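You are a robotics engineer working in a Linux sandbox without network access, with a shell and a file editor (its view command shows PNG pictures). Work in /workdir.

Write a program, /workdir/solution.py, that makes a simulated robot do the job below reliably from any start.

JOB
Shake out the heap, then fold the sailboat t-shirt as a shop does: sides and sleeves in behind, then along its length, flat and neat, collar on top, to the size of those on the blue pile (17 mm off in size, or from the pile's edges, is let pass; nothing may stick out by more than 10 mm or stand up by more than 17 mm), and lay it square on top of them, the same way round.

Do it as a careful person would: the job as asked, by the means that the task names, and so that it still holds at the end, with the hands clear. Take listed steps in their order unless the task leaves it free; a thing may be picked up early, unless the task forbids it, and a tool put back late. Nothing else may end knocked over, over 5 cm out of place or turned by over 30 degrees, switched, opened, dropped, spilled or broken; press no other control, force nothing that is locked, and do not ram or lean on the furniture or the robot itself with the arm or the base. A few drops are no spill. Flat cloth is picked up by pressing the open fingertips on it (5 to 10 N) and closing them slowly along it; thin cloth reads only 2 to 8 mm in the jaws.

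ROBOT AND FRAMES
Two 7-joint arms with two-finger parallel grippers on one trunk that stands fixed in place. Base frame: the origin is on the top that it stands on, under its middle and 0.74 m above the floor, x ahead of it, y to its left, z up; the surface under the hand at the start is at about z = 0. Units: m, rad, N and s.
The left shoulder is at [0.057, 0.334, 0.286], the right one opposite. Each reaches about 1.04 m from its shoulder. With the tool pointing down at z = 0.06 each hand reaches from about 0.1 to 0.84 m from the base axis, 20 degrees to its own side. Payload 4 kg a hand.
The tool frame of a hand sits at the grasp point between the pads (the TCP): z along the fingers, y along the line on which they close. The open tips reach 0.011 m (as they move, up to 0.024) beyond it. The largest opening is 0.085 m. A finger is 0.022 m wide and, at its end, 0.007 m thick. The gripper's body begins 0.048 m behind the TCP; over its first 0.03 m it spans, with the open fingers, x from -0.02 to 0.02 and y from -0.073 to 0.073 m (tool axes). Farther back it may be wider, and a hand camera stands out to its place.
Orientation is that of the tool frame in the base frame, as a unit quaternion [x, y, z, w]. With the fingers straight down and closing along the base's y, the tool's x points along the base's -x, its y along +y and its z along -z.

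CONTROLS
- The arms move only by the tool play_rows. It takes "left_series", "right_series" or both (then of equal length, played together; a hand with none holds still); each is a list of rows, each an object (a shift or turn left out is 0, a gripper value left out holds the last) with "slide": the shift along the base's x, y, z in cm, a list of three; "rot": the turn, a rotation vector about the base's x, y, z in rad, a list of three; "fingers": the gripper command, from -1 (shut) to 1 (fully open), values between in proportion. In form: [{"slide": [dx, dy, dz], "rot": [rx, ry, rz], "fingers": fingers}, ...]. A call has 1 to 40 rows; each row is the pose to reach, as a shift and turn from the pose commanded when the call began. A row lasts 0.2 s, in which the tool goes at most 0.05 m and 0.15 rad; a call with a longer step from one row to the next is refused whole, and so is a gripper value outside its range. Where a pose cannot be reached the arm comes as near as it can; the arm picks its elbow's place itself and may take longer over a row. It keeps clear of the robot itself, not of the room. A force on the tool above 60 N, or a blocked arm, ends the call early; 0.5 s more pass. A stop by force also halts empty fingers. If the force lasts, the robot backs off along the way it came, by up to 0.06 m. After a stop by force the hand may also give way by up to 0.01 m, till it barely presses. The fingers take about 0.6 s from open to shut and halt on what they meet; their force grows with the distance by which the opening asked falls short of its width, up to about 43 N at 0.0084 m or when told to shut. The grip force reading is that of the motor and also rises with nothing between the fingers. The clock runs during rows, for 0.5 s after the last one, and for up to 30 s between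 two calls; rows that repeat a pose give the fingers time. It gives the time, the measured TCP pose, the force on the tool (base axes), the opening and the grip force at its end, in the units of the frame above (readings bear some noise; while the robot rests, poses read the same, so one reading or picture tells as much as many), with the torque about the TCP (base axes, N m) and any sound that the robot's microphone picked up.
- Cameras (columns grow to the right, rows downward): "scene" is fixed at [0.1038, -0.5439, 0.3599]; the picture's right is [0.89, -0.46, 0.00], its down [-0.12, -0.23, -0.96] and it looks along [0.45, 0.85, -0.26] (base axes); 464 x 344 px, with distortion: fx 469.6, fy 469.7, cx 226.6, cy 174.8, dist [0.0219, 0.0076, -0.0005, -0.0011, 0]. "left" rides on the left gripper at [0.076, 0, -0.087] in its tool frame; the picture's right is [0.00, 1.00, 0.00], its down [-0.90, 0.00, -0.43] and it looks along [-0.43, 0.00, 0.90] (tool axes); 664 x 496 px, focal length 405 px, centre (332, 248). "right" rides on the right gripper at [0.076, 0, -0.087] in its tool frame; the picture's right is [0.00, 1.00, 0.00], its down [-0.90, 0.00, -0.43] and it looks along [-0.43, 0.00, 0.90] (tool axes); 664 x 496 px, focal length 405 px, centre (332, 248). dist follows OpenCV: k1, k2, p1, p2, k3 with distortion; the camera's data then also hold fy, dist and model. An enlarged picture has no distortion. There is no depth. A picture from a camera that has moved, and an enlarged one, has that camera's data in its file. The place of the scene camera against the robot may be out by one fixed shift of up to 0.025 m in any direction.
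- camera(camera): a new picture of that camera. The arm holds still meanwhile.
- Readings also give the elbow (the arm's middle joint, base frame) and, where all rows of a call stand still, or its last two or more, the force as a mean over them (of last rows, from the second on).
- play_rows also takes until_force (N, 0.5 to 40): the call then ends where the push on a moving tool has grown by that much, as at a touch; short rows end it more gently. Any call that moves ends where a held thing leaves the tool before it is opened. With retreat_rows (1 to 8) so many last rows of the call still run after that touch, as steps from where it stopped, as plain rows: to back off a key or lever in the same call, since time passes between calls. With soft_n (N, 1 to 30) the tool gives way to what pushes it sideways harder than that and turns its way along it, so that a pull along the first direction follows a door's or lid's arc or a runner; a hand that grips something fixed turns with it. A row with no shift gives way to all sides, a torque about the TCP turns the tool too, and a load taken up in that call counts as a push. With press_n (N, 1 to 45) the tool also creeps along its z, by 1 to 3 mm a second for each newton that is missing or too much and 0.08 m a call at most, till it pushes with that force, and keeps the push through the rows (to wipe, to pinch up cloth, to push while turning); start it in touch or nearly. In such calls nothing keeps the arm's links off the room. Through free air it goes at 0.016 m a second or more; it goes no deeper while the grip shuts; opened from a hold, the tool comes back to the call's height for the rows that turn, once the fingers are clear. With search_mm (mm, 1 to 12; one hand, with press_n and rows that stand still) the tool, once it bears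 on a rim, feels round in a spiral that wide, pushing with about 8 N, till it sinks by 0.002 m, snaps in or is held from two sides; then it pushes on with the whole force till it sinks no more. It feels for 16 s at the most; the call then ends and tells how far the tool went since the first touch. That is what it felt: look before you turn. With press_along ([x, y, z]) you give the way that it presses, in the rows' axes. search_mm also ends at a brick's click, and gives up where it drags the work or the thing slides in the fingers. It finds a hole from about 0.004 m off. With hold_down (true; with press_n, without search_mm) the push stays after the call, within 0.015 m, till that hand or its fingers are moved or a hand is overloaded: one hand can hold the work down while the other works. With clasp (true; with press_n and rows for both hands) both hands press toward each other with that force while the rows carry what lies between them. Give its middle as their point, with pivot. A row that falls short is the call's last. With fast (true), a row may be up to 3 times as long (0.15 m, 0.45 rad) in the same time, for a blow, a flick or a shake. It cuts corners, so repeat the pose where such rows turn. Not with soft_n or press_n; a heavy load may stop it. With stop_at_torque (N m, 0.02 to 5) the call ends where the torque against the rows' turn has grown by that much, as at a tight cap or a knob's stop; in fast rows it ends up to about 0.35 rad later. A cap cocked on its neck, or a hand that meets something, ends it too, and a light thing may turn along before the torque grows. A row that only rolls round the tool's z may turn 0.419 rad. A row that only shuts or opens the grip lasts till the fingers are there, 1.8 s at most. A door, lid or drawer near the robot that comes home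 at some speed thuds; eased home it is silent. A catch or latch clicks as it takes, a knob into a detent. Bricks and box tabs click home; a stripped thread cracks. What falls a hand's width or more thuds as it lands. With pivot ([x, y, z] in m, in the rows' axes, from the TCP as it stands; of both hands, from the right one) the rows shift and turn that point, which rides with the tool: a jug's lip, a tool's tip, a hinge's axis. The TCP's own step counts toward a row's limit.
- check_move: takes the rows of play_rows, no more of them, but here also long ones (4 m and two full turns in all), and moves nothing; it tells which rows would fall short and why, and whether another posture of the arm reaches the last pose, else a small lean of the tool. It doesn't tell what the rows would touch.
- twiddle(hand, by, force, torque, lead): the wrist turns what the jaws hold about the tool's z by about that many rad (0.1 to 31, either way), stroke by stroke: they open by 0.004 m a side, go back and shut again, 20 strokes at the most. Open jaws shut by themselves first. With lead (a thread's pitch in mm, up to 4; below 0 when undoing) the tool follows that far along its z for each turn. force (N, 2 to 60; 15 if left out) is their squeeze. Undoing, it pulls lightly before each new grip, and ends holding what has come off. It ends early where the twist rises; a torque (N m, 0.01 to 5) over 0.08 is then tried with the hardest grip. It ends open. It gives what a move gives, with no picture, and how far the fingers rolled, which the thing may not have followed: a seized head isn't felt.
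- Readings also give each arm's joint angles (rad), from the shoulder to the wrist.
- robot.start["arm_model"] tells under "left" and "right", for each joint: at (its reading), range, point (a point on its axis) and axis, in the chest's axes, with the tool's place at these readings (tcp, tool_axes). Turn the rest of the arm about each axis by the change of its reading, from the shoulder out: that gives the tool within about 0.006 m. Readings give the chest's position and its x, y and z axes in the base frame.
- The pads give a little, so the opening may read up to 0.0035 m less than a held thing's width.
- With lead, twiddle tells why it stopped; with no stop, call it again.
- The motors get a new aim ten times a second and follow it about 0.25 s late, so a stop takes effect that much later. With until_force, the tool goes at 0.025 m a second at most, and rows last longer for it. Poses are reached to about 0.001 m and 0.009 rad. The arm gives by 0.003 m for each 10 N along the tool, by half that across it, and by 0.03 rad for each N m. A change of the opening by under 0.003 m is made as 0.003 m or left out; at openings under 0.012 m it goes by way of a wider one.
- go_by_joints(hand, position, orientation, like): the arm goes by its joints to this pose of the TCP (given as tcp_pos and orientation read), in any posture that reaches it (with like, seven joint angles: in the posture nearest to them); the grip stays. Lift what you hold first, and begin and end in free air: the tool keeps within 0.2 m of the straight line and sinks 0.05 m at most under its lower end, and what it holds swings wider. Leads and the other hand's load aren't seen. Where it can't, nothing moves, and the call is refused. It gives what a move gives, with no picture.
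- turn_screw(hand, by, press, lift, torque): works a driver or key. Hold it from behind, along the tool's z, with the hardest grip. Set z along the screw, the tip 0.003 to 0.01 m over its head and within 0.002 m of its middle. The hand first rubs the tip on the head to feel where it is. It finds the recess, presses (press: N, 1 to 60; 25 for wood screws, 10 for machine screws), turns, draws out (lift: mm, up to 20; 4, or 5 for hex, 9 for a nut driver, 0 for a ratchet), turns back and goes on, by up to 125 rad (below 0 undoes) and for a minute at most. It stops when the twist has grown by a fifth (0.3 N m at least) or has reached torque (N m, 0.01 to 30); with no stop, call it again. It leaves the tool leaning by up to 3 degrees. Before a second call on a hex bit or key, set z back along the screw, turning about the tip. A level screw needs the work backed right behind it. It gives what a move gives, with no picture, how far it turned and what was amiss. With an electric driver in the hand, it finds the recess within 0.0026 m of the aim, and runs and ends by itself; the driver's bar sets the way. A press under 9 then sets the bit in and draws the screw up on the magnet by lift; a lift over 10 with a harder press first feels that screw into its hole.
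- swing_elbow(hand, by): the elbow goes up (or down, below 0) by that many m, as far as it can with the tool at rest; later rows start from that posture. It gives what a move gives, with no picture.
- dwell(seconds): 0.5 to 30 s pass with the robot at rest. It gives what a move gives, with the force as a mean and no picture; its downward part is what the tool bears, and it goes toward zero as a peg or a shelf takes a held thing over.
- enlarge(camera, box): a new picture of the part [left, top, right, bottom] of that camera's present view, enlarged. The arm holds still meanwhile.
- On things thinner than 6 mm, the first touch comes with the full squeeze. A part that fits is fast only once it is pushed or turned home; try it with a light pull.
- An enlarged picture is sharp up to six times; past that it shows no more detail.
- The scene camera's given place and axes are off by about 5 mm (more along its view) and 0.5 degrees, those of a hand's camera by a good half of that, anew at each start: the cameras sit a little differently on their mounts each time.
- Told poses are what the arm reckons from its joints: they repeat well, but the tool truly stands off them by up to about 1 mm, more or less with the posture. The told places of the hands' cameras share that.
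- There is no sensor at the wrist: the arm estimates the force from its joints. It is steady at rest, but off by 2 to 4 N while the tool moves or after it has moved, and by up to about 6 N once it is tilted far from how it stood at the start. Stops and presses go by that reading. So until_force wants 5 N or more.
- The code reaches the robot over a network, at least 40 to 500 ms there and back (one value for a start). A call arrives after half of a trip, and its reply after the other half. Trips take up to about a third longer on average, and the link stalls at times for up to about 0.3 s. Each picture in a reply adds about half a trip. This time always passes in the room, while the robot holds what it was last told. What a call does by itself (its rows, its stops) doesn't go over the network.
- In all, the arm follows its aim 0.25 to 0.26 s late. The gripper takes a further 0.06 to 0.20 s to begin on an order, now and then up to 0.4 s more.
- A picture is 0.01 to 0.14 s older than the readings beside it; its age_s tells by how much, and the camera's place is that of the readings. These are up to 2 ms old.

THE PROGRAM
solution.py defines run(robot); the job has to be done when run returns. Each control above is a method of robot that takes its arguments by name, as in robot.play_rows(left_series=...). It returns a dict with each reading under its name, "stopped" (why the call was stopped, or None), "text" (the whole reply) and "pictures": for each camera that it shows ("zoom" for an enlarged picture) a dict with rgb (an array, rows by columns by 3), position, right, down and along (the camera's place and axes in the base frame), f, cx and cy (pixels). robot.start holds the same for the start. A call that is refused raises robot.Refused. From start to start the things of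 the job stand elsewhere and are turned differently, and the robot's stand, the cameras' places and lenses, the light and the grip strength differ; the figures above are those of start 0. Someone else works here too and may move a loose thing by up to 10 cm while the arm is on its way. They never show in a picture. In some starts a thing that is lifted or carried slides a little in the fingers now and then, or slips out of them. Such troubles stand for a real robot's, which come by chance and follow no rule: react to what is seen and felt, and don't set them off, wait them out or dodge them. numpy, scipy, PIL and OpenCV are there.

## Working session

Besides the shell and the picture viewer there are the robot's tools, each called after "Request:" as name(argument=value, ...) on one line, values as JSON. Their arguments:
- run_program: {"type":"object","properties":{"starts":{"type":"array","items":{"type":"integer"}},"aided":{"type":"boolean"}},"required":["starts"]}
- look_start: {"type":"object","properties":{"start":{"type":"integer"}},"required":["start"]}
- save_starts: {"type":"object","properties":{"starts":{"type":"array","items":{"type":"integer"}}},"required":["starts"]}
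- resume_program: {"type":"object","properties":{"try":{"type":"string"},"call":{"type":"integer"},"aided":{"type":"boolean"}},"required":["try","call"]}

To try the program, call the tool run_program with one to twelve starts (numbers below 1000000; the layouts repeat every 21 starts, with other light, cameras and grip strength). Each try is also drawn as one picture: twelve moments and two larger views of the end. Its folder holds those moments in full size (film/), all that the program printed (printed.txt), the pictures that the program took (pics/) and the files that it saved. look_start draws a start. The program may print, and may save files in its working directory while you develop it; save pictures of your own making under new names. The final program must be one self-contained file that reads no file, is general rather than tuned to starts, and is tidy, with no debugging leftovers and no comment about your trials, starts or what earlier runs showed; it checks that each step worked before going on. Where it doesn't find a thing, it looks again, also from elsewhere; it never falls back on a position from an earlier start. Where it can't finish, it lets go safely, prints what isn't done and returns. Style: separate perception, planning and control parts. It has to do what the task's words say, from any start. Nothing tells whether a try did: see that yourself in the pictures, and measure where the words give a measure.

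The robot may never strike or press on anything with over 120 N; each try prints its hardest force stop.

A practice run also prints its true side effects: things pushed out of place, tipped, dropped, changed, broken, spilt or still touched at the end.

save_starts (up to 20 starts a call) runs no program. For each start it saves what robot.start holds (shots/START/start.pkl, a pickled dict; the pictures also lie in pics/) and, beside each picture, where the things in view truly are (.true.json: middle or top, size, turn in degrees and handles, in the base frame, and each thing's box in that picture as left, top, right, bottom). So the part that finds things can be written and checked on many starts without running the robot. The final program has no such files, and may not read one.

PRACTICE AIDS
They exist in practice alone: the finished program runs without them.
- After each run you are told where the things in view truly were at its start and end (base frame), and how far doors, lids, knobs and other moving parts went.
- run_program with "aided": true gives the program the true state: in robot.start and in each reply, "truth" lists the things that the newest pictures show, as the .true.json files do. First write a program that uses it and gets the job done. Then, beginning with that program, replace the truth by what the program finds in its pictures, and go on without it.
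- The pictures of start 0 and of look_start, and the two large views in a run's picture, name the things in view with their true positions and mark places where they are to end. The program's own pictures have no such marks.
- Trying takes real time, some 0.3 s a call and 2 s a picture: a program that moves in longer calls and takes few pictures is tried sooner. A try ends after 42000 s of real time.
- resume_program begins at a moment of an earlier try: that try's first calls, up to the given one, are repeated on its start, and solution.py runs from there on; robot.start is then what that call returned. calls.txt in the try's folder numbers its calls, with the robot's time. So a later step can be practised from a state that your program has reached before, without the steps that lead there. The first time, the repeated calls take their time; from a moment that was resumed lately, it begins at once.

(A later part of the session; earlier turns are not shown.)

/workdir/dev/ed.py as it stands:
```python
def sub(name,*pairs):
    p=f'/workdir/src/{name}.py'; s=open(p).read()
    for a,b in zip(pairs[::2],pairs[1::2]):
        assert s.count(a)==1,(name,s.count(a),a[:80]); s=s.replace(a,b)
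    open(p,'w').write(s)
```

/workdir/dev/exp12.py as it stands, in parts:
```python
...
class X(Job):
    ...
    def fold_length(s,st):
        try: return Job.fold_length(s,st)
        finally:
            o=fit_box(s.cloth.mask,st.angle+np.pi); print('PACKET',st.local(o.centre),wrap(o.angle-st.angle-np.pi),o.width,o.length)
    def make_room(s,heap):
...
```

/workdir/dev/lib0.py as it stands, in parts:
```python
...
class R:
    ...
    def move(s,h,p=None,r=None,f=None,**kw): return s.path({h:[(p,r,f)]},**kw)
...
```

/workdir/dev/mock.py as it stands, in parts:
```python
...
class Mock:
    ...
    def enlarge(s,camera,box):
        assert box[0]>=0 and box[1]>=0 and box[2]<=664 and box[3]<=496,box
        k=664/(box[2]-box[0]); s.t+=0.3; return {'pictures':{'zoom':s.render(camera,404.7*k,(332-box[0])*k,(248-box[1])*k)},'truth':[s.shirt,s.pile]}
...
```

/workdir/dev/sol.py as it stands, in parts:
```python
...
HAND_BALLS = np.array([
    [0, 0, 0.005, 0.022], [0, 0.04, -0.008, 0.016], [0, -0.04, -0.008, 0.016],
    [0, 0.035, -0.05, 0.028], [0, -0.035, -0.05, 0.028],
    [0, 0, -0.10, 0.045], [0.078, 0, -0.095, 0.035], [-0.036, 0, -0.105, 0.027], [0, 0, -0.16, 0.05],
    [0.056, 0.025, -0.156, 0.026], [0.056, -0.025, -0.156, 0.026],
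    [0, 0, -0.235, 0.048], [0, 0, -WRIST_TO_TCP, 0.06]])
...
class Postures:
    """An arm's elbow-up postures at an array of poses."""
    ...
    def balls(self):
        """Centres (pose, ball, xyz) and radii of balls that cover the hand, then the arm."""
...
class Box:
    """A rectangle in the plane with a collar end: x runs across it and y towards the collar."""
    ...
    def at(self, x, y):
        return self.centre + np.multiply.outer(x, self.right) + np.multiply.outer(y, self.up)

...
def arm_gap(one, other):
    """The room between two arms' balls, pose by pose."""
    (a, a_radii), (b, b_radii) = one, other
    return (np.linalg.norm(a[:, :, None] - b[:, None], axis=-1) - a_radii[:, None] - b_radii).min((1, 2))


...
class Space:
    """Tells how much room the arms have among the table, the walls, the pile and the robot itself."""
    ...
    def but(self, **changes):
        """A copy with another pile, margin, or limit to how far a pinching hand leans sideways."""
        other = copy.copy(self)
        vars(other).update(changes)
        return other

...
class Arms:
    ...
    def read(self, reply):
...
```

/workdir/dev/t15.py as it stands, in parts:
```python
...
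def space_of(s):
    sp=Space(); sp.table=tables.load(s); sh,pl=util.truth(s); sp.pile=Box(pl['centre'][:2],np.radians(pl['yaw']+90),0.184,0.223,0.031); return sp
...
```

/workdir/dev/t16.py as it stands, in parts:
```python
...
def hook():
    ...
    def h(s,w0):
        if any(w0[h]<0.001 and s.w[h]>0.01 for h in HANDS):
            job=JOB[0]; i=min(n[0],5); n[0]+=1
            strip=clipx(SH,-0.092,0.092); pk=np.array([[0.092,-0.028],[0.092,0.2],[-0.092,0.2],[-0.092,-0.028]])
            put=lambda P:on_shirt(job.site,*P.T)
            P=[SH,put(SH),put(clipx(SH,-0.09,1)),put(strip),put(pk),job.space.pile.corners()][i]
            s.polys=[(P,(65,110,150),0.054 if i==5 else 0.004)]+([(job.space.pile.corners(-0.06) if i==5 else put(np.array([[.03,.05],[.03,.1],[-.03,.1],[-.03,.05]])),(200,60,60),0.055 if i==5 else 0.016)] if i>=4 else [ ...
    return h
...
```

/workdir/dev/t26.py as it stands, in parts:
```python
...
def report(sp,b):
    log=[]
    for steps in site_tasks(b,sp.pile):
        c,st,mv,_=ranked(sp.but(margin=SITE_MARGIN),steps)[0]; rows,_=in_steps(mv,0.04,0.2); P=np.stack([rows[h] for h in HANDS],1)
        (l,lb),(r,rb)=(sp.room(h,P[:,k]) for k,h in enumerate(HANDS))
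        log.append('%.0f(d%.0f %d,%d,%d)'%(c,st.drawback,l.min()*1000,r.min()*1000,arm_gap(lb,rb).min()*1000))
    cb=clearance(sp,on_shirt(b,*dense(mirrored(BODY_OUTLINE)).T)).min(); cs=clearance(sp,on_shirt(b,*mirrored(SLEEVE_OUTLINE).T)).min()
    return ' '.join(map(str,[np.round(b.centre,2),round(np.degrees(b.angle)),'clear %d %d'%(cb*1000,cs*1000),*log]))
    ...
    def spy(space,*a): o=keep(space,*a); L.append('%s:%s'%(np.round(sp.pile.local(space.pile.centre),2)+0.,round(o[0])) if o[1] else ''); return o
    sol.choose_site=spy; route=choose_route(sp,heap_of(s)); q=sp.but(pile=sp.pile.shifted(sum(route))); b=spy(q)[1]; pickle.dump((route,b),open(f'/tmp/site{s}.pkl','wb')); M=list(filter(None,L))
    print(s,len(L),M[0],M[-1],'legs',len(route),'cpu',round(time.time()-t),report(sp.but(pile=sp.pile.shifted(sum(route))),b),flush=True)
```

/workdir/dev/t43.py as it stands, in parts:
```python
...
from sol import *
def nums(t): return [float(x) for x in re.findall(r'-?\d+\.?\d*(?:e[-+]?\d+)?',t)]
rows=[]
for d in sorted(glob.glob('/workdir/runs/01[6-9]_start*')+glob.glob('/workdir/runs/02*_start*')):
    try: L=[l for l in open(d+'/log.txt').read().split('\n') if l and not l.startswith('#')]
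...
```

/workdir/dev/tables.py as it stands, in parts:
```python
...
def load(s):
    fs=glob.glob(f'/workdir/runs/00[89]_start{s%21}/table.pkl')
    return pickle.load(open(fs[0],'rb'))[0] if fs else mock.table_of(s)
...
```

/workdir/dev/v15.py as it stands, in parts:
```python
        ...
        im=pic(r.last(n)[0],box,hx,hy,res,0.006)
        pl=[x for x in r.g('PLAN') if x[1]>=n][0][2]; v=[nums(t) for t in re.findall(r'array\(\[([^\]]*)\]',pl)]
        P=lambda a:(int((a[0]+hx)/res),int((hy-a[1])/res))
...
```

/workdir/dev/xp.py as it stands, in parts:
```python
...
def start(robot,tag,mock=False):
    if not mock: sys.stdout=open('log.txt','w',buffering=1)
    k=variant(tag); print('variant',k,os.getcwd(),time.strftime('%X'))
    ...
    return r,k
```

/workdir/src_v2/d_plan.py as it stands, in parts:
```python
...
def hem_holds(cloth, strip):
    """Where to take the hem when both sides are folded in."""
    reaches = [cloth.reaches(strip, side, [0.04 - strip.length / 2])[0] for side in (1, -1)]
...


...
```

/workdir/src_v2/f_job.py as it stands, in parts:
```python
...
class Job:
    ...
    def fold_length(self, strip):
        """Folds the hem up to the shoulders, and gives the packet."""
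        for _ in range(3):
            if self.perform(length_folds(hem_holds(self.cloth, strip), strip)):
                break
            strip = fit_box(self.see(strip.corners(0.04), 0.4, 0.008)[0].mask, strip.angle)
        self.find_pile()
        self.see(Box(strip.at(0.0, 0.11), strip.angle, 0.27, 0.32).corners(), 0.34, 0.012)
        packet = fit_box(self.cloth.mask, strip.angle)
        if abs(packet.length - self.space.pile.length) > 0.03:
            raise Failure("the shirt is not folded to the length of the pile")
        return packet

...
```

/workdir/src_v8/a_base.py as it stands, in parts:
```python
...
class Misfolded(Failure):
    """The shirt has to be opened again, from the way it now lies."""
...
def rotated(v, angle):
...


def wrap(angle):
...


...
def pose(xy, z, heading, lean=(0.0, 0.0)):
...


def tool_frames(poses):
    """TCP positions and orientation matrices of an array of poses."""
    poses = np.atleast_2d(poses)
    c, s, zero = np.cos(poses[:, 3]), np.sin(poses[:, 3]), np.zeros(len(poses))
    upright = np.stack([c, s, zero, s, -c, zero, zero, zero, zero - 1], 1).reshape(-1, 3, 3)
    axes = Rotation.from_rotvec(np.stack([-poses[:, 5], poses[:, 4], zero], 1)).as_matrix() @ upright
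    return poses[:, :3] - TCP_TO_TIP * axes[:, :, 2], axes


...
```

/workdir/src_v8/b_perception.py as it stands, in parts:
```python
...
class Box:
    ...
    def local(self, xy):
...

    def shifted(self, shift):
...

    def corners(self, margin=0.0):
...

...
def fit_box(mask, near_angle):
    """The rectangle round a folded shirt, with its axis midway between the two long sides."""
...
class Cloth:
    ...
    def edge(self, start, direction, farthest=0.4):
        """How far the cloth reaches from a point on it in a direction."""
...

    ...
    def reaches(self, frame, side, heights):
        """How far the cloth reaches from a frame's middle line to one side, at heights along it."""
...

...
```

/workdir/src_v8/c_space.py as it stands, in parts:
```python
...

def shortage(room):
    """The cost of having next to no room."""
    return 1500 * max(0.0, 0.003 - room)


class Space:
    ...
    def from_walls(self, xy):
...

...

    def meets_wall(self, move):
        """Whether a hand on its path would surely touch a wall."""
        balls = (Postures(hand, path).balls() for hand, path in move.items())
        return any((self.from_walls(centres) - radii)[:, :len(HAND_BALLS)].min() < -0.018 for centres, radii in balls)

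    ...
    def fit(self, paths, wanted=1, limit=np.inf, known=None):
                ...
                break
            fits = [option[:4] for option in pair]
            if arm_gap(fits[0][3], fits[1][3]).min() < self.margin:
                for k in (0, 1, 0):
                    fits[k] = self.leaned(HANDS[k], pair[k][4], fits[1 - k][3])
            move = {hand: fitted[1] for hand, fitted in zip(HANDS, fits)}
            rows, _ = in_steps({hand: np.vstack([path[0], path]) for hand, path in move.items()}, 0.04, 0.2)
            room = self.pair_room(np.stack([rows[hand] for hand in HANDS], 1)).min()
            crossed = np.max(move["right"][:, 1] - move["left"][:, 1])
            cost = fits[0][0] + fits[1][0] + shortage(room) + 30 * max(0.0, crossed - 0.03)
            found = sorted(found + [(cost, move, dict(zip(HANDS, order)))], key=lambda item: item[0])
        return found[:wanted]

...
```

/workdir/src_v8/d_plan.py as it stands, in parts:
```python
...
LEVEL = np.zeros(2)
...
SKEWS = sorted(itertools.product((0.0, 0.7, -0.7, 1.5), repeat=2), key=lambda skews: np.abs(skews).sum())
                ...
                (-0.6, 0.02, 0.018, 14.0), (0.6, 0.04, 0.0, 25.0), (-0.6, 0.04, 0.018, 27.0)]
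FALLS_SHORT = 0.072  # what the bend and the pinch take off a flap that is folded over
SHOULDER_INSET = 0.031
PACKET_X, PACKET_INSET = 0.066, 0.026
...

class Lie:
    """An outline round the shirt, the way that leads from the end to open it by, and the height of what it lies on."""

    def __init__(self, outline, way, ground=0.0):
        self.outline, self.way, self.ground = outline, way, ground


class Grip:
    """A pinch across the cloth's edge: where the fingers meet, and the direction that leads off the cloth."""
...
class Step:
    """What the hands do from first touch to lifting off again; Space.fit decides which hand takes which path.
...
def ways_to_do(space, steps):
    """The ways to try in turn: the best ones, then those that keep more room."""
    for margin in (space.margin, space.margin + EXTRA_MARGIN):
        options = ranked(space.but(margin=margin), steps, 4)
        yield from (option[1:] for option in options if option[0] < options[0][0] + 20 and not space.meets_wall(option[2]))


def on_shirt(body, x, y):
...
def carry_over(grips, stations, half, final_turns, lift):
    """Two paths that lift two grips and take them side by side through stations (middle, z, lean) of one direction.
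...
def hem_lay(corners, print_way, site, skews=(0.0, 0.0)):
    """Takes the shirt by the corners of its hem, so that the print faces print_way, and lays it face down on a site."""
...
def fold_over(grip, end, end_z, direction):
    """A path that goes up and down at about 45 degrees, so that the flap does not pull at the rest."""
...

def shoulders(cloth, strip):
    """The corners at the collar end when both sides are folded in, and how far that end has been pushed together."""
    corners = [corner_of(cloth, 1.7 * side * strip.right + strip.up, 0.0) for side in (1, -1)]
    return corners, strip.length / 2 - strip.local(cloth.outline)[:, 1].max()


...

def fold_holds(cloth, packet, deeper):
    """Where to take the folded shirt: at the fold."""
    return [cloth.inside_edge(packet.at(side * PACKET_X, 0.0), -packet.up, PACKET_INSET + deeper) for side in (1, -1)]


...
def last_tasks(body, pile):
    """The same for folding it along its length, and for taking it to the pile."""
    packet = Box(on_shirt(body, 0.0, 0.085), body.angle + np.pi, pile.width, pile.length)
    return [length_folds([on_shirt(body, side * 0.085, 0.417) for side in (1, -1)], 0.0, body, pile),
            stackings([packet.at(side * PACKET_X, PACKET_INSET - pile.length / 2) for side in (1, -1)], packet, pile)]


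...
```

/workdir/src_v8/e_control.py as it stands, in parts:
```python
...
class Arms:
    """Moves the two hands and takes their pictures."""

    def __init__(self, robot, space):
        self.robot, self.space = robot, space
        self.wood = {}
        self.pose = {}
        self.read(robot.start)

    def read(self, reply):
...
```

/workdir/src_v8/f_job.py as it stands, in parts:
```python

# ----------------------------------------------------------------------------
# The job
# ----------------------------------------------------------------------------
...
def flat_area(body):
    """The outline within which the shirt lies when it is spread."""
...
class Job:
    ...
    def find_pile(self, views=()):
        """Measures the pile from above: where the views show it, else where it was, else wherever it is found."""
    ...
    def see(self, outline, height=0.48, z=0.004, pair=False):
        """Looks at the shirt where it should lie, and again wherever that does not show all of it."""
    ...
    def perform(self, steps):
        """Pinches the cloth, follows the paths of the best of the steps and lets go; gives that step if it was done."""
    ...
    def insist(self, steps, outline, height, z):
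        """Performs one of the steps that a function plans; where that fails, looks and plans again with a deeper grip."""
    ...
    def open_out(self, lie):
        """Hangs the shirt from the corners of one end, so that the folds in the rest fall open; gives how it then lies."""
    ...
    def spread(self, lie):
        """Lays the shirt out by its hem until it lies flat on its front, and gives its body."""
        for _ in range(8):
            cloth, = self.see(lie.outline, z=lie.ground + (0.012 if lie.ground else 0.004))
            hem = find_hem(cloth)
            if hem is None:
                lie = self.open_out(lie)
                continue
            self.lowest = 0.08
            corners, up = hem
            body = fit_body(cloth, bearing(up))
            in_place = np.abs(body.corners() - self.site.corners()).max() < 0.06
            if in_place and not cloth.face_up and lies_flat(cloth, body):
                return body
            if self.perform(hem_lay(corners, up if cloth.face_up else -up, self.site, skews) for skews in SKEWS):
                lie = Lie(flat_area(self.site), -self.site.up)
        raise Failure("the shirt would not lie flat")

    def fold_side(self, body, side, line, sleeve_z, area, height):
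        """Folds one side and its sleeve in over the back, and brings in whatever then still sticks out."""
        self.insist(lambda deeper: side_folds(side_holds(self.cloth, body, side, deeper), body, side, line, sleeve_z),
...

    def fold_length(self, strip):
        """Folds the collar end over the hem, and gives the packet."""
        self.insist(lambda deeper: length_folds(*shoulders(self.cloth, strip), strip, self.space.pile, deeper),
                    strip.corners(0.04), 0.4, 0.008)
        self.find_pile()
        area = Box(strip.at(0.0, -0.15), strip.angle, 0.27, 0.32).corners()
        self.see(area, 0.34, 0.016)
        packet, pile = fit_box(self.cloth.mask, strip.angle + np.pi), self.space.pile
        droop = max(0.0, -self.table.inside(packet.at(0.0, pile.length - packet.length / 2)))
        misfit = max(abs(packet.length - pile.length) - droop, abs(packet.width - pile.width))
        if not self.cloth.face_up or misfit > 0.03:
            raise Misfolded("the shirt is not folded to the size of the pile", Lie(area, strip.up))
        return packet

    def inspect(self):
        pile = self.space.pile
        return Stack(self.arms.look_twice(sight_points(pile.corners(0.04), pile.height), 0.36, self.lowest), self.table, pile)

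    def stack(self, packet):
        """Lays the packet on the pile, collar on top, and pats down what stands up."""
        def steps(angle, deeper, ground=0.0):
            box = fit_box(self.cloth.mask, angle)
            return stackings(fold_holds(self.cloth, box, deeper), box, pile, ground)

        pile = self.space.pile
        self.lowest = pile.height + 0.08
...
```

```bash
cd /workdir; sed -n '270,298p' runs/022_start406/log.txt | cut -c1-420; grep -n "60 N\|force" runs/022_start405/log.txt | cut -c1-500 | head -5
```

```text
#212 swing_elbow n=0 {'hand': 'left', 'by': 0.05308930691810314} real=7 t=389.8 l:[0.622, -0.261, 0.074] w=0.0395 g=0.1 F=[-0.1, -0.1, 0.2] q=[0.7, 1.1, -0.2, 1.0, 0.6, 0.5, 2.6] e=[0.34, 0.08, 0.48] !! left hand out of reach, approached as far as the arm can: row 1
PLAN 212 2.1 {'left': (array([ 0.63 , -0.269,  0.004, -3.844, -0.458,  0.388]), array([ 0.256,  0.064,  0.012, -1.045, -0.283, -0.283]), np.float64(0.85)), 'right': (array([ 0.579,  0.024,  0.004, -1.403,  0.05 , -0.296]), array([ 0.202, -0.237,  0.012,  1.396,  0.4  ,  0.   ]), np.float64(0.4))}
#213 camera n=0 {'camera': 'left'} real=3 t=None
#214 camera n=0 {'camera': 'right'} real=3 t=None
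#215 check_move n=2 {} real=1 t=None
#216 play_rows n=2 {} real=32 t=392.4 l:[0.619, -0.26, 0.027] w=0.0401 g=0.3 F=[-1.2, 0.6, 3.2] q=[0.8, 1.2, -0.2, 1.0, 0.6, 0.4, 2.6] e=[0.34, 0.07, 0.46] r:[0.581, 0.016, 0.028] w=0.0405 g=0.0 F=[0.2, 0.1, 0.6] q=[0.5, 1.0, 0.1, 1.3, -0.5, 0.9, -1.5] e=[0.37, -0.17, 0.52]
#217 play_rows n=8 {'press_n': 8.5, 'press_along': [0, 0, -1]} real=89 t=395.6 l:[0.62, -0.262, 0.028] w=0.0167 g=0.6 F=[-2.1, 1.1, 8.4] q=[0.8, 1.2, -0.2, 1.0, 0.6, 0.4, 2.6] e=[0.34, 0.07, 0.46] r:[0.583, 0.018, 0.028] w=0.0167 g=1.2 F=[-1.6, -0.8, 9.4] q=[0.5, 1.0, 0.1, 1.3, -0.5, 0.9, -1.5] e=[0.37, -0.17, 0.52]
#218 play_rows n=2 {} real=61 t=397.2 l:[0.62, -0.26, 0.028] w=0.0021 g=37.6 F=[-2.1, -0.1, 5.8] q=[0.8, 1.2, -0.2, 1.0, 0.6, 0.4, 2.6] e=[0.34, 0.07, 0.46] r:[0.584, 0.018, 0.028] w=0.0047 g=10.4 F=[-1.1, 0.8, 6.6] q=[0.5, 1.0, 0.1, 1.3, -0.5, 0.9, -1.5] e=[0.37, -0.17, 0.52]
JAWS 2.1/38 4.7/10
#219 check_move n=40 {} real=9 t=None !! left hand would fall short: row 14, 15 (row 14: the arm would meet the other arm; short by 0.01 m and 0.105 rad; another posture of the arm reaches the last pose)
right hand would fall short: row 14, 15 (row 14: the arm would meet the other arm; short by 0.009 m and 0.052 rad; another posture of the arm reaches the last pose)
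#220 play_rows n=12 {} real=95 t=400.4 l:[0.683, -0.208, 0.298] w=0.0021 g=38.0 F=[-1.3, 0.2, -0.3] q=[1.0, 1.0, 0.2, 0.6, 0.6, 1.1, 2.0] e=[0.26, 0.04, 0.51] r:[0.458, -0.046, 0.307] w=0.0040 g=6.3 F=[2.3, 1.7, -0.2] q=[0.5, 0.5, 0.0, 1.3, -0.2, 1.5, -1.1] e=[0.23, -0.24, 0.66]
#221 play_rows n=34 {} real=33 t=401.5 l:[0.685, -0.201, 0.312] w=0.0021 g=38.4 F=[-2.2, 0.7, -1.2] q=[0.9, 0.9, 0.1, 0.7, 0.5, 1.0, 1.9] e=[0.26, 0.06, 0.54] r:[0.453, -0.051, 0.318] w=0.0040 g=6.9 F=[0.9, -0.5, -0.9] q=[0.5, 0.5, 0.0, 1.2, -0.2, 1.5, -1.0] e=[0.22, -0.24, 0.66] !! left hand out of reach, approached as far as the arm can: row 2 (row 2: the arm would meet the other arm; short by 0.008 m and 0.087 rad
Backing off: a move fell short.
#222 check_move n=6 {} real=4 t=None
#223 play_rows n=6 {} real=63 t=403.7 l:[0.686, -0.2, 0.107] w=0.0021 g=37.9 F=[-1.5, 0.6, 0.1] q=[1.0, 1.1, 0.3, 1.0, 0.6, 0.6, 1.6] e=[0.26, 0.01, 0.47] r:[0.454, -0.052, 0.114] w=0.0040 g=6.8 F=[2.1, 1.4, 0.7] q=[0.5, 0.7, 0.0, 1.6, -0.2, 0.9, -0.9] e=[0.28, -0.21, 0.62]
#224 play_rows n=2 {} real=43 t=405.1 l:[0.686, -0.2, 0.107] w=0.0401 g=0.0 F=[-1.5, 0.5, 0.3] q=[1.0, 1.1, 0.3, 1.0, 0.6, 0.6, 1.6] e=[0.26, 0.01, 0.47] r:[0.454, -0.051, 0.114] w=0.0401 g=0.1 F=[2.1, 1.4, 0.4] q=[0.5, 0.7, 0.0, 1.6, -0.2, 0.9, -0.9] e=[0.28, -0.21, 0.62]
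#225 check_move n=3 {} real=4 t=None
#226 play_rows n=3 {} real=10 t=407.2 l:[0.686, -0.2, 0.195] w=0.0401 g=0.1 F=[-0.8, 1.1, 1.4] q=[1.0, 1.0, 0.2, 0.9, 0.6, 0.7, 1.7] e=[0.26, 0.04, 0.52] r:[0.453, -0.052, 0.204] w=0.0401 g=0.0 F=[1.6, 0.8, -0.4] q=[0.5, 0.5, 0.0, 1.5, -0.2, 1.2, -1.0] e=[0.25, -0.23, 0.65]
DID False 226 10:40:52
#227 check_move n=23 {} real=6 t=None
#228 play_rows n=23 {} real=19 t=412.4 l:[0.541, -0.058, 0.273] w=0.0851 g=0.0 F=[0.7, -2.1, -2.5] q=[0.7, 0.5, -0.1, 1.3, 0.3, 1.0, 1.9] e=[0.23, 0.19, 0.65] r:[0.552, 0.055, 0.355] w=0.0851 g=0.0 F=[0.5, 1.4, -1.2] q=[0.6, 0.7, 0.1, 0.6, -0.3, 1.7, -1.4] e=[0.29, -0.17, 0.59] !! the right forearm leant on something, up to 183 N / hardest press of base, trunk or arm so far: 178 N / stops so far: 1 / stopped in row 1
#229 check_move n=14 {} real=3 t=None
#230 play_rows n=14 {} real=9 t=415.5 l:[0.566, -0.047, 0.367] w=0.0851 g=0.0 F=[-12.8, -61.2, 4.9] q=[0.8, 0.5, -0.1, 1.2, 0.5, 1.1, 1.6] e=[0.2, 0.19, 0.66] r:[0.586, 0.041, 0.44] w=0.0804 g=0.1 F=[13.3, 58.7, -3.0] q=[0.6, 0.7, 0.3, 0.6, -0.4, 1.7, -1.7] e=[0.28, -0.19, 0.62] !! the right forearm leant on something, up to 201 N / hardest press of base, trunk or arm so far: 197 N / stops so far: 2 / stopped in row 
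#231 check_move n=14 {} real=3 t=None
#232 play_rows n=14 {} real=7 t=418.4 l:[0.587, -0.049, 0.363] w=0.0851 g=0.0 F=[-1.2, -1.6, 2.2] q=[0.9, 0.6, 0.0, 1.0, 0.5, 1.3, 1.6] e=[0.22, 0.15, 0.63] r:[0.603, 0.017, 0.454] w=0.0851 g=0.0 F=[1.3, 0.1, 0.0] q=[0.5, 0.7, 0.2, 0.5, -0.4, 1.7, -1.8] e=[0.29, -0.22, 0.62] !! left hand out of reach, approached as far as the arm can: row 1 (row 1: the arm would meet the other arm; short by 0.018 m and 0.052 rad) / t
#233 check_move n=16 {} real=1 t=None
#234 play_rows n=16 {} real=8 t=420.4 l:[0.537, -0.035, 0.34] w=0.0851 g=0.0 F=[0.5, -0.2, 5.0] q=[0.9, 0.5, 0.1, 1.3, 0.5, 1.1, 1.2] e=[0.18, 0.18, 0.66] r:[0.548, 0.051, 0.427] w=0.0851 g=0.0 F=[0.3, 2.3, 0.2] q=[0.6, 0.5, 0.2, 1.0, -0.5, 1.4, -1.7] e=[0.23, -0.23, 0.66] !! the right forearm leant on something, up to 6 N / hardest press of base, trunk or arm so far: 209 N / stops so far: 4 / stopped in row 6 (right
Not done: no free way for the arms was found.
435:#364 play_rows n=16 {} real=66 t=696.1 l:[0.229, -0.301, 0.345] w=0.0039 g=24.3 F=[1.3, 1.1, -2.4] q=[1.5, 0.4, 0.5, 1.6, -0.9, 0.7, -0.9] e=[0.08, 0.16, 0.67] r:[0.527, -0.231, 0.387] w=0.0035 g=19.1 F=[-3.4, 0.0, 1.9] q=[0.4, 0.2, -0.2, 1.5, 0.6, 1.3, 2.7] e=[0.15, -0.3, 0.7] !! stops so far: 1, the hardest at 60 N / stopped in row 7 (right hand): the force on the tool passed its limit at 60 N (the readings are from after the stop); the commanded pose is now the measured one
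436:Backing off: a move ended early (stopped in row 7 (right hand): the force on the tool passed its limit at 60 N (the readings are from after the stop); the commanded pose is now the measured one).
438:#366 play_rows n=7 {} real=75 t=698.5 l:[0.23, -0.302, 0.11] w=0.0039 g=25.0 F=[-1.0, 0.6, -2.2] q=[1.3, 0.7, 0.2, 1.8, -2.0, 0.5, 0.4] e=[0.13, 0.05, 0.6] r:[0.528, -0.23, 0.108] w=0.0035 g=17.7 F=[0.7, -1.1, -0.7] q=[0.5, 0.6, -0.1, 2.0, 1.1, 0.7, 1.9] e=[0.27, -0.22, 0.63] !! stops so far: 1, the hardest at 60 N
439:#367 play_rows n=2 {} real=74 t=701.1 l:[0.23, -0.302, 0.11] w=0.0402 g=0.1 F=[-1.0, 0.6, -2.1] q=[1.3, 0.7, 0.2, 1.8, -2.0, 0.5, 0.4] e=[0.13, 0.05, 0.6] r:[0.528, -0.232, 0.108] w=0.0406 g=0.0 F=[0.0, 0.1, 0.1] q=[0.5, 0.6, -0.1, 2.0, 1.1, 0.7, 1.9] e=[0.27, -0.22, 0.63] !! stops so far: 1, the hardest at 60 N
441:#369 play_rows n=3 {} real=30 t=702.4 l:[0.23, -0.302, 0.197] w=0.0402 g=0.0 F=[-0.7, 1.3, 0.7] q=[1.3, 0.6, 0.2, 1.8, -1.5, 0.4, -0.2] e=[0.12, 0.11, 0.64] r:[0.528, -0.231, 0.201] w=0.0406 g=0.1 F=[0.2, 0.1, -0.2] q=[0.4, 0.4, -0.2, 1.9, 0.9, 0.9, 2.2] e=[0.22, -0.27, 0.67] !! stops so far: 1, the hardest at 60 N
```

```bash
cd /workdir/dev; cat > t44.py <<'E'
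import sys,glob,re,numpy as np
from sol import *
def nums(t): return [float(x) for x in re.findall(r'-?\d+\.?\d*(?:e[-+]?\d+)?',t)]
out=[]; sp=Space()
for d in sorted(glob.glob('/workdir/runs/01[8-9]_start*')+glob.glob('/workdir/runs/02*_start*')):
    L=open(d+'/log.txt').read().split('\n'); k=0
    for i,l in enumerate(L):
        if l.startswith('PLAN'):
            k+=1; P=[np.array(nums(t)) for t in re.findall(r'array\(\[([^\]]*)\]',l)]
            if len(P)<4: continue
            if l.index("'left'")>l.index("'right'"): P=P[2:]+P[:2]
            j=next((m for m in range(i+1,len(L)) if L[m].startswith('PLAN')),len(L)); T=' '.join(L[i:j])
            gap=[arm_gap(Postures('left',P[a]).balls(),Postures('right',P[a+2]).balls())[0] for a in (0,1)]
            out.append((round(max(P[2][1]-P[0][1],P[3][1]-P[1][1]),3),d[-12:],k,np.round(gap,3).tolist(),'meet' in T,'leant' in T,'Backing' in T))
out.sort(reverse=True); print(len(out))
for o in out[:22]: print(*o)
print([o for o in out[22:] if o[5] or o[6]])
E
./py t44.py
```

```text
428
0.311 021_start384 2 [0.012, 0.084] False False False
0.301 019_start328 3 [0.013, 0.016] False False False
0.293 022_start406 8 [-0.002, 0.055] True True True
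0.269 022_start406 7 [0.012, 0.061] True False False
0.266 022_start416 11 [0.146, -0.009] True False False
0.255 019_start320 11 [0.03, 0.027] True False True
0.255 019_start320 10 [0.03, 0.024] True False True
0.234 019_start320 8 [0.023, 0.026] False False False
0.205 018_start308 2 [0.054, 0.02] False False False
0.18 021_start383 4 [0.015, 0.033] False False False
0.176 021_start362 4 [0.005, 0.028] False False False
0.172 021_start377 5 [0.175, 0.033] False False False
0.159 020_start352 2 [0.014, 0.059] False False False
0.153 022_start409 2 [0.103, 0.019] False False False
0.132 021_start377 9 [0.225, 0.024] False False False
0.131 020_start355 6 [0.013, 0.095] False False False
0.131 018_start313 7 [0.014, 0.028] False False False
0.126 019_start334 6 [0.005, 0.088] False False False
0.116 022_start418 6 [0.013, 0.088] False False False
0.109 018_start313 6 [0.014, 0.088] False False False
0.105 018_start314 6 [0.013, 0.028] False False False
0.102 019_start321 5 [0.111, 0.038] False False False
[(np.float64(0.088), '022_start405', 11, [0.084, 0.096], False, False, True), (np.float64(0.022), '022_start426', 8, [0.007, 0.037], True, False, True), (np.float64(-0.024), '019_start319', 7, [0.046, 0.015], True, True, False), (np.float64(-0.07), '018_start314', 8, [0.04, 0.015], False, True, False), (np.float64(-0.215), '019_start320', 6, [0.023, 0.19], False, False, True)]
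```

```bash
cd /workdir/dev; cat > /tmp/e1.py <<'E'
from ed import sub
import re
s=open('/workdir/src/d_plan.py').read()
a=s.index('def shoulders(cloth, strip):'); b=s.index('# ----------------------------------------------------------------------------\n# Planning: where on the table')
new='''def hem_holds(cloth, strip, deeper):
    """Where to take the hem when both sides are folded in."""
    right, left = (cloth.reaches(strip, side, [0.05 - strip.length / 2])[0] for side in (1, -1))
    middle = (right - left) / 2
    hem = np.median([cloth.edge(strip.at(middle + x, 0.0), -strip.up) for x in (-0.065, -0.05, -0.035, 0.035, 0.05, 0.065)])
    return strip.at(middle + np.array([HEM_X, -HEM_X]), np.full(2, HEM_INSET + deeper - hem))


def length_folds(holds, strip, deeper=0.0):
    """Ways to fold the hem up to the shoulders."""
    for skew, drawback in LENGTH_GRIPS:
        grips = [Grip(place, rotated(-strip.up, side * skew), 0.1) for place, side in zip(holds, (1, -1))]
        ends = strip.at(np.array([HEM_X, -HEM_X]), np.full(2, strip.length / 2 - HEM_SHORT - deeper))
        paths = [fold_over(grip, end, 0.018, strip.up) for grip, end in zip(grips, ends)]
        yield Step(grips, paths, HEM_INSET + 0.02, 0.03, drawback=drawback)


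def stackings(packet, pile, deeper=0.0, face_up=False):
    """Ways to lift the folded shirt by shoulders and hem together, and lay it on the pile with the print on top.

    It hangs with the fold at the bottom, meets the pile at its far end, and is laid down on an arc from there.
    """
    sides = np.array([-1, 1] if face_up else [1, -1])
    depth = SHOULDER_DEPTH + deeper
    holds = packet.at(sides * SHOULDER_X, np.full(2, packet.length / 2 - depth))
    brink, far = pile.at(0.0, -pile.length / 2), (pile.length + packet.length) / 2 - depth + STACK_BEYOND
    share = np.linspace(0, 1, 6)
    angles = (1 - share) * 1.4 + share * RELEASE_HEIGHT / far
    radii = far - (1 - share) * 0.012
    hang = pile.height + far + 0.03
    for skew, side_lean, lean, drawback in SHOULDER_GRIPS:
        grips = [Grip(place, rotated(packet.up, -side * skew), PILE_LEAN if packet.height else lean * START_LEAN, packet.height)
                 for place, side in zip(holds, sides)]
        tilt = lean * END_LEAN * pile.up
        stations = [(brink - 0.01 * pile.up, hang, LEVEL)]
        stations += [(brink + radius * np.cos(angle) * pile.up, pile.height + radius * np.sin(angle), tilt * part)
                     for angle, radius, part in zip(angles, radii, share)]
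        paths = carry_over(grips, stations, SHOULDER_X, (skew, -skew), hang - 0.04)
        yield Step(grips, paths, depth - 0.002, 0.03, drawback=drawback, side_lean=side_lean, thickness=0.002)


'''
s=s[:a]+new+s[b:]
a=s.index('FALLS_SHORT ='); b=s.index('\n\nclass Lie:')
s=s[:a]+'''HEM_X, HEM_INSET = 0.06, 0.028
HEM_SHORT = 0.044  # from the collar's tips to where the fingertips leave the hem
LENGTH_GRIPS = [(0.35, 0.0), (0.6, 1.0), (0.1, 2.0), (0.85, 6.0)]  # skew and drawback
SHOULDER_X, SHOULDER_DEPTH = 0.064, 0.058
# Grips on shoulders and hem: skew, limit to the sideways lean, share of the usual lean, and drawback.
SHOULDER_GRIPS = [(0.3, 0.15, 1, 0), (0.55, 0.15, 1, 2), (0.3, 0.4, 1, 5), (0.3, 0.15, 0.4, 7), (0.55, 0.4, 1, 8)]
START_LEAN, PILE_LEAN, END_LEAN = 0.2, 0.08, 0.5  # on the pile, the outer finger has to pass over its edge
RELEASE_HEIGHT = 0.016
STACK_BEYOND = 0.004
'''+s[b:]
open('/workdir/src/d_plan.py','w').write(s)
sub('d_plan','''    packet = Box(on_shirt(body, 0.0, 0.085), body.angle + np.pi, pile.width, pile.length)
    return [length_folds([on_shirt(body, side * 0.085, 0.417) for side in (1, -1)], 0.0, body, pile),
            stackings([packet.at(side * PACKET_X, PACKET_INSET - pile.length / 2) for side in (1, -1)], packet, pile)]''',
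'''    packet = Box(body.at(0.0, (body.length - pile.length) / 2), body.angle, pile.width, pile.length)
    return [length_folds([on_shirt(body, side * HEM_X, HEM_INSET) for side in (1, -1)], body), stackings(packet, pile)]''',
'''        yield from (option[1:] for option in options if option[0] < options[0][0] + 20 and not space.meets_wall(option[2]))''',
'''        yield from (option[1:] for option in options if option[0] < options[0][0] + 20 and not space.is_risky(option[2]))''')
sub('c_space','''    def meets_wall(self, move):
        """Whether a hand on its path would surely touch a wall."""
        balls = (Postures(hand, path).balls() for hand, path in move.items())
        return any((self.from_walls(centres) - radii)[:, :len(HAND_BALLS)].min() < -0.018 for centres, radii in balls)''',
'''    def is_risky(self, move):
        """Whether a hand on its path would surely touch a wall, or the arms could get entangled."""
        balls = (Postures(hand, path).balls() for hand, path in move.items())
        return (any((self.from_walls(centres) - radii)[:, :len(HAND_BALLS)].min() < -0.018 for centres, radii in balls)
                or crossing(move) > 0.22)''',
'''            crossed = np.max(move["right"][:, 1] - move["left"][:, 1])
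            cost = fits[0][0] + fits[1][0] + shortage(room) + 30 * max(0.0, crossed - 0.03)''',
'''            cost = fits[0][0] + fits[1][0] + shortage(room) + np.interp(crossing(move), (0.03, 0.14, 0.5), (0, 3, 90))''',
'''def shortage(room):''','''def crossing(move):
    """How far the right hand gets to the left of the left one."""
    return np.max(move["right"][:, 1] - move["left"][:, 1]) if len(move) == 2 else 0.0


def shortage(room):''')
s=open('/workdir/src/f_job.py').read()
a=s.index('    def fold_length(self, strip):'); b=s.index('    def inspect(self):')
s=s[:a]+'''    def fold_length(self, strip):
        """Folds the hem up to the shoulders, and gives the packet, which lies on its front."""
        self.insist(lambda deeper: length_folds(hem_holds(self.cloth, strip, deeper), strip, deeper),
                    strip.corners(0.04), 0.4, 0.008)
        self.find_pile()
        area = Box(strip.at(0.0, 0.105), strip.angle, 0.27, 0.32).corners()
        self.see(area, 0.34, 0.012)
        packet, pile = fit_box(self.cloth.mask, strip.angle), self.space.pile
        if max(abs(packet.length - pile.length), abs(packet.width - pile.width)) > 0.03:
            raise Misfolded("the shirt is not folded to the size of the pile", Lie(area, -strip.up))
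        return packet

'''+s[b:]
open('/workdir/src/f_job.py','w').write(s)
sub('f_job','''        def steps(angle, deeper, ground=0.0):
            box = fit_box(self.cloth.mask, angle)
            return stackings(fold_holds(self.cloth, box, deeper), box, pile, ground)
''','''        def steps(angle, deeper, ground=0.0):
            box = fit_box(self.cloth.mask, angle)
            box.height = ground
            return stackings(box, pile, deeper, self.cloth.face_up and ground > 0)
''','0.34, 0.016)\n        stack','0.34, 0.012)\n        stack',
'''            if self.perform(hem_lay(corners, up if cloth.face_up else -up, self.site, skews) for skews in SKEWS):
                lie = Lie(flat_area(self.site), -self.site.up)
''','''            try:
                if self.perform(hem_lay(corners, up if cloth.face_up else -up, self.site, skews) for skews in SKEWS):
                    lie = Lie(flat_area(self.site), -self.site.up)
            except Blocked:
                lie = self.open_out(Lie(lie.outline, -up))
''')
E
./py /tmp/e1.py && python build.py && cat t23.py | head -20; ls /tmp/site*.pkl | wc -l
```

```text
from sol import *
import sol,tables,util,sys,time
from stereo import truepile
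def space_of(s):
    sp=Space(); sp.table=tables.load(s%21); sp.pile=truepile(s); return sp
def report(sp,b):
    log=[]; keep=sol.ranked
    def spy(*a):
        o=keep(*a); c,st,mv,_=o[0]; rows,_=in_steps(mv,0.04,0.2); P=np.stack([rows[h] for h in HANDS],1)
        (l,lb),(r,rb)=(sp.room(h,P[:,k]) for k,h in enumerate(HANDS))
        log.append('%.0f(d%.0f %d,%d,%d l%.1f)'%(c,st.drawback,l.min()*1000,r.min()*1000,arm_gap(lb,rb).min()*1000,np.linalg.norm(P[...,4:],axis=-1).max())); return o
    sol.ranked=spy; sp.margin=SITE_MARGIN; sol.folding_cost(sp,b,1e9); sp.margin=MARGIN; sol.ranked=keep
    cb=clearance(sp,on_shirt(b,*dense(mirrored(BODY_OUTLINE)).T)).min(); cs=clearance(sp,on_shirt(b,*mirrored(SLEEVE_OUTLINE).T)).min()
    return ' '.join(map(str,[np.round(b.centre,2),round(np.degrees(b.angle)),'clear %d %d'%(cb*1000,cs*1000),*log]))
if __name__=='__main__':
  for s in map(int,sys.argv[1:]):
    sp=space_of(s); t=time.time(); b=choose_site(sp)
    print(s,report(sp,b),'pile',round(np.degrees(sp.pile.angle)),'cpu',round(time.time()-t),flush=True)
21
```

```bash
cd /workdir/dev; cat tables.py | head -20; cat > t45.py <<'E'
from t26 import *
for s in map(int,sys.argv[1:]):
    try: sp=space_of(s)
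    except Exception as e: print(s,e); continue
    route,b=pickle.load(open(f'/tmp/site{s}.pkl','rb')); q=sp.but(pile=sp.pile.shifted(sum(route)))
    print(s,len(route),report(q,b),'pile',np.round(q.pile.centre,2),round(np.degrees(q.pile.angle)),flush=True)
E
./py t45.py 0 1 2 3 4 5 6 7 8 9 10 > /tmp/a.txt & ./py t45.py 11 12 13 14 15 16 17 18 19 20 > /tmp/b.txt; wait; cat /tmp/a.txt /tmp/b.txt
```

```text
import glob,pickle,sol,util,numpy as np,cv2,mock
def load(s):
    fs=glob.glob(f'/workdir/runs/00[89]_start{s%21}/table.pkl')
    return pickle.load(open(fs[0],'rb'))[0] if fs else mock.table_of(s)
if __name__=='__main__':
    ims=[]
    for s in range(21):
        T=load(s); fs=sorted(glob.glob(f'/workdir/runs/00[89]_start{s}/pics/*.png'))[3:7]
        im=np.zeros((760,540,3),'u1')
        for f in fs:
            p=util.loadpic(f); m=util.rgbmap(p); seen=sol.View(p).from_above()[3]; im[seen]=(m*(120/np.median(m[seen]))).clip(0,255).astype('u1')[seen]
        im[T.clutter]=(0,0,160); util.poly(im,T.corners,(0,255,0),w=2)
        for w in T.walls: util.poly(im,[w[:2]*w[2]+sol.left_of(w[:2]),w[:2]*w[2]-sol.left_of(w[:2])],(0,0,255),False,2)
        for p in sol.POSTS: cv2.circle(im,tuple(int(v) for v in sol.to_cell(p[:2])),int(p[2]/sol.CELL),(255,255,255),2)
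        ims.append(util.upright(im)[50:,50:-50]); print(s,np.round(T.walls,3).tolist(),end='; ')
    cv2.imwrite('../view/b.png',util.sheet(ims,6,320,list(range(21))))
0 2 [ 0.38 -0.09] 100 clear 25 48 6(d0 24,9,32) 22(d6 0,28,23) 1(d0 45,38,128) 2(d2 44,24,128) 7(d0 15,25,24) pile [0.4  0.29] -75
1 0 [ 0.32 -0.11] 100 clear 24 -5 19(d0 12,3,20) 33(d6 -9,22,-1) 14(d4 18,17,196) 6(d5 32,31,80) 15(d2 13,20,12) pile [0.32 0.26] -86
2 1 [ 0.4 -0.1] 80 clear 25 77 8(d0 26,17,20) 3(d0 21,28,21) 2(d0 19,24,55) 1(d0 47,19,59) 5(d0 22,25,22) pile [0.42 0.29] 243
3 0 [ 0.48 -0.13] 90 clear 30 19 6(d0 8,22,30) 4(d0 23,44,20) 3(d2 34,20,178) 0(d0 45,29,126) 6(d0 21,19,17) pile [0.39 0.25] -76
4 2 [ 0.36 -0.09] 100 clear 27 34 7(d0 19,8,25) 17(d0 23,26,6) 1(d0 43,22,128) 6(d5 42,35,80) 7(d0 13,26,23) pile [0.4  0.29] -79
5 2 [ 0.43 -0.16] 40 clear 13 -27 2(d0 21,24,37) 10(d1 7,31,18) 29(d14 9,31,37) 7(d0 6,19,114) 59(d7 -5,16,-11) pile [0.23 0.04] 220
6 0 [ 0.31 -0.1 ] 90 clear 14 -23 25(d0 6,10,13) 36(d6 11,0,-6) 30(d16 11,23,95) 11(d7 26,20,112) 15(d0 13,13,16) pile [0.26 0.27] 267
7 0 [ 0.42 -0.11] 0 clear 28 36 5(d0 19,20,57) 9(d6 20,26,20) 1(d0 42,54,22) 1(d0 48,54,20) 10(d7 19,20,19) pile [0.34 0.23] 248
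8 0 [ 0.44 -0.13] 350 clear 38 0 7(d0 18,20,79) 5(d0 35,24,21) 0(d0 29,54,35) 2(d2 48,26,30) 11(d2 14,20,24) pile [0.49 0.21] -89
9 1 [ 0.47 -0.08] 100 clear 25 49 4(d0 22,18,23) 3(d0 33,24,26) 1(d0 51,25,128) 0(d0 52,39,126) 3(d0 20,19,21) pile [0.38 0.3 ] 266
10 list index out of range
11 0 [ 0.37 -0.11] 90 clear 26 20 9(d0 17,11,19) 4(d1 17,30,20) 4(d2 37,19,112) 6(d5 46,21,80) 9(d0 22,14,20) pile [0.31 0.26] -83
12 0 [ 0.48 -0.12] 90 clear 25 120 7(d0 6,18,32) 4(d0 23,22,20) 1(d0 44,20,80) 0(d0 50,28,78) 4(d2 29,21,19) pile [0.52 0.26] -84
13 0 [ 0.37 -0.11] 100 clear 18 44 10(d0 22,5,36) 15(d6 5,28,20) 2(d0 47,29,119) 6(d5 46,36,80) 12(d2 20,13,18) pile [0.29 0.25] -75
14 2 [ 0.35 -0.1 ] 90 clear 27 37 7(d0 25,12,34) 9(d6 19,20,26) 2(d0 41,20,78) 6(d5 38,16,80) 4(d2 20,21,25) pile [0.44 0.3 ] -62
15 1 [ 0.53 -0.1 ] 100 clear 30 84 7(d0 26,16,23) 4(d1 21,25,18) 1(d0 44,23,127) 0(d0 45,48,126) 5(d0 21,14,18) pile [0.42 0.26] -79
16 2 [ 0.37 -0.2 ] 50 clear 4 7 3(d0 17,20,49) 22(d1 4,24,24) 9(d2 23,32,63) 3(d0 22,19,38) 13(d5 22,25,2) pile [0.36 0.18] 234
17 0 [0.42 0.14] 330 clear 36 15 2(d0 20,22,92) 4(d1 38,34,18) 1(d0 26,27,103) 6(d4 23,20,38) 2(d0 23,24,27) pile [ 0.57 -0.2 ] 187
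18 0 [ 0.39 -0.11] 90 clear 33 78 7(d0 20,13,22) 3(d1 20,24,24) 1(d0 41,27,79) 2(d0 43,14,43) 6(d0 14,19,19) pile [0.44 0.27] 266
19 0 [ 0.39 -0.06] 40 clear 23 -28 5(d0 12,20,26) 6(d1 12,32,6) 3(d2 41,33,113) 9(d2 1,32,113) 48(d5 25,-3,9) pile [0.21 0.2 ] -54
20 2 [ 0.39 -0.16] 30 clear 26 -11 2(d0 19,20,41) 6(d1 9,17,18) 18(d14 19,20,34) 5(d2 25,25,60) 64(d7 -4,21,-4) pile [0.24 0.13] 234
```

```bash
cd /workdir/dev; cat > variants.py <<'E'
import numpy as np,re
class Enough(Exception): pass
WIDE=[(0.55, 0.15, 1, 0), (0.3, 0.15, 1, 3), (0.55, 0.4, 1, 5), (0.3, 0.15, 0.4, 8)]
V={427:dict(extra='again'),                                   # L7
   431:dict(extra='fold'),                                    # L11
   432:dict(END_LEAN=0.85,extra='again'),                     # L12
   438:dict(END_LEAN=0.85,extra='fold'),                      # L18
   437:dict(SHOULDER_GRIPS=WIDE,extra='again'),               # L17
   444:dict(SHOULDER_GRIPS=WIDE,END_LEAN=0.75,extra='fold'),  # L3
   428:dict(SHOULDER_DEPTH=0.068,extra='again'),              # L8
   433:dict(SHOULDER_DEPTH=0.052,HEM_SHORT=0.036,extra='fold'),# L13
   453:dict(HEM_SHORT=0.052,SHOULDER_DEPTH=0.064,END_LEAN=0.7,RELEASE_HEIGHT=0.011), # L12
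   459:dict(END_LEAN=0.25,RELEASE_HEIGHT=0.012,extra='again'),# L18
   442:dict(),447:dict()}                                     # L1 L6
def patch(sol,X,v):
    sol.FOLD_TRIES=1
    old=open('/workdir/src_v8/d_plan.py').read(); ns=dict(vars(sol))
    exec(old[old.index('PACKET_X, PACKET_INSET'):old.index('class Lie')]+old[old.index('def fold_holds'):old.index('# ------',old.index('def fold_holds'))],ns)
    state={}
    def snap(a):
        c=a.robot.start['pictures']['scene']; p=np.r_[(a.pose['left'][:2]+a.pose['right'][:2])/2,0.5*a.pose['left'][2]+0.02]-c['position']
        u=np.array([p@c['right'],p@c['down']])/(p@c['along'])*c['f']+[c['cx'],c['cy']]; u=np.clip(u,[120,90],[343,253])
        a.robot.enlarge(camera='scene',box=[int(u[0]-120),int(u[1]-89),int(u[0]+120),int(u[1]+89)]); print('SNAP')
    carry=sol.Arms.carry
    def filmed(a,move,pace,shake=None):
        if not state.get('film') or len(move['left'])!=15: return carry(a,move,pace,shake)
        for lo,hi in ((0,9),(8,15)):
            ok=carry(a,{h:p[lo:hi] for h,p in move.items()},pace); snap(a)
        return ok
    sol.Arms.carry=filmed
    keep=X.stack
    def stack(job,packet):
        state['film']=X.mock is None
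        try: keep(job,packet)
        except sol.Failure as e: print('Not done:',e)
        if v.get('extra'):
            pile=job.space.pile; job.cloth=state['last'].cloth; box=sol.fit_box(job.cloth.mask,pile.angle); box.height=pile.height+0.005; print('EXTRA',v['extra'])
            job.perform(sol.stackings(box,pile,0.0,True) if v['extra']=='again' else ns['stackings'](ns['fold_holds'](job.cloth,box,0.0),box,pile,box.height))
            job.inspect()
        raise Enough
    X.stack=stack
    ins=X.inspect
    def inspect(job): state['last']=ins(job); return state['last']
    X.inspect=inspect
E
python - <<'E'
s=open('/workdir/dev/exp12.py').read()
s=s.replace("o=fit_box(s.cloth.mask,st.angle+np.pi); print('PACKET',st.local(o.centre),wrap(o.angle-st.angle-np.pi),o.width,o.length)","o=fit_box(s.cloth.mask,st.angle); print('PACKET',st.local(o.centre),wrap(o.angle-st.angle),o.width,o.length)")
open('/workdir/dev/exp12.py','w').write(s)
s=open('/workdir/dev/t16.py').read()
s=s.replace("pk=np.array([[0.092,-0.028],[0.092,0.2],[-0.092,0.2],[-0.092,-0.028]])","pk=np.c_[strip[:,0],strip[:,1].clip(0.214,1)]").replace("if i>=4 else []","if i>=5 else []")
open('/workdir/dev/t16.py','w').write(s)
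E
(./py t16.py exp12 427 & ./py t16.py exp12 431; wait) 2>&1 | cut -c1-600; grep -v "^#" /tmp/mock431.txt | tail -22 | cut -c1-260
```

```text
427 t 158 worst 0.005 cpu 99.1 ROOM 0 [0. 0.] heap 265 65 SITE [ 0.39 -0.11] 6.1086523819801535 Not done: a side is not folded in. db 2.2 0.0 0.0 0.0 0.0 mock 0
431 t 169 worst -0.002 cpu 129.9 ROOM 0 [0. 0.] heap 280 80 SITE [ 0.37 -0.11] 1.5707963267948966 Not done: a side is not folded in. db 10.5 0.0 1.8 1.8 0.0 mock 0
HELD 5.0/10 5.0/10
DID True 87 13:10:43
SEEN 91 True 0.1114 False
EDGE 1 0.158 0.141 [0.16  0.16  0.16  0.16  0.202 0.228 0.184]
TUCK [ 0.598 -0.016] 0.14143461187562492
PLAN 94 1.8 {'left': (array([ 0.593, -0.007,  0.004, -0.971, -0.339,  0.495]), array([ 0.335, -0.018,  0.018, -2.171, -0.4  ,  0.   ]), np.float64(0.5))}
JAWS 5.0/10
HELD 5.0/10 36.0/10
DID True 102 13:10:44
SEEN 106 True 0.0786 False
EDGE 1 0.092 0.003 [0.092 0.092 0.092 0.092 0.092 0.092 0.092]
SLIDE 0.0
SLID 1 [0. 0.] 0.0 [0.092 0.092 0.092 0.092 0.092 0.092 0.092]
LINE [0.07  0.084]
PLAN 109 0.0 {'left': (array([ 0.283, -0.02 ,  0.004, -1.571, -0.   ,  0.15 ]), array([ 0.271, -0.02 ,  0.022, -1.571,  0.4  , -0.   ]), np.float64(0.4)), 'right': (array([ 0.276, -0.258,  0.004,  1.571,  0.   ,  0.225]), array([ 0.305, -0.258,  0.012,  1.571,
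JAWS 5.0/10 5.0/10
HELD 5.0/10 5.0/10
DID True 118 13:10:51
SEEN 122 True 0.0389 False
EDGE -1 0.0 0.042 [0.    0.    0.    0.    0.091 0.091 0.091]
Not done: a side is not folded in.
done 13:10:52
```

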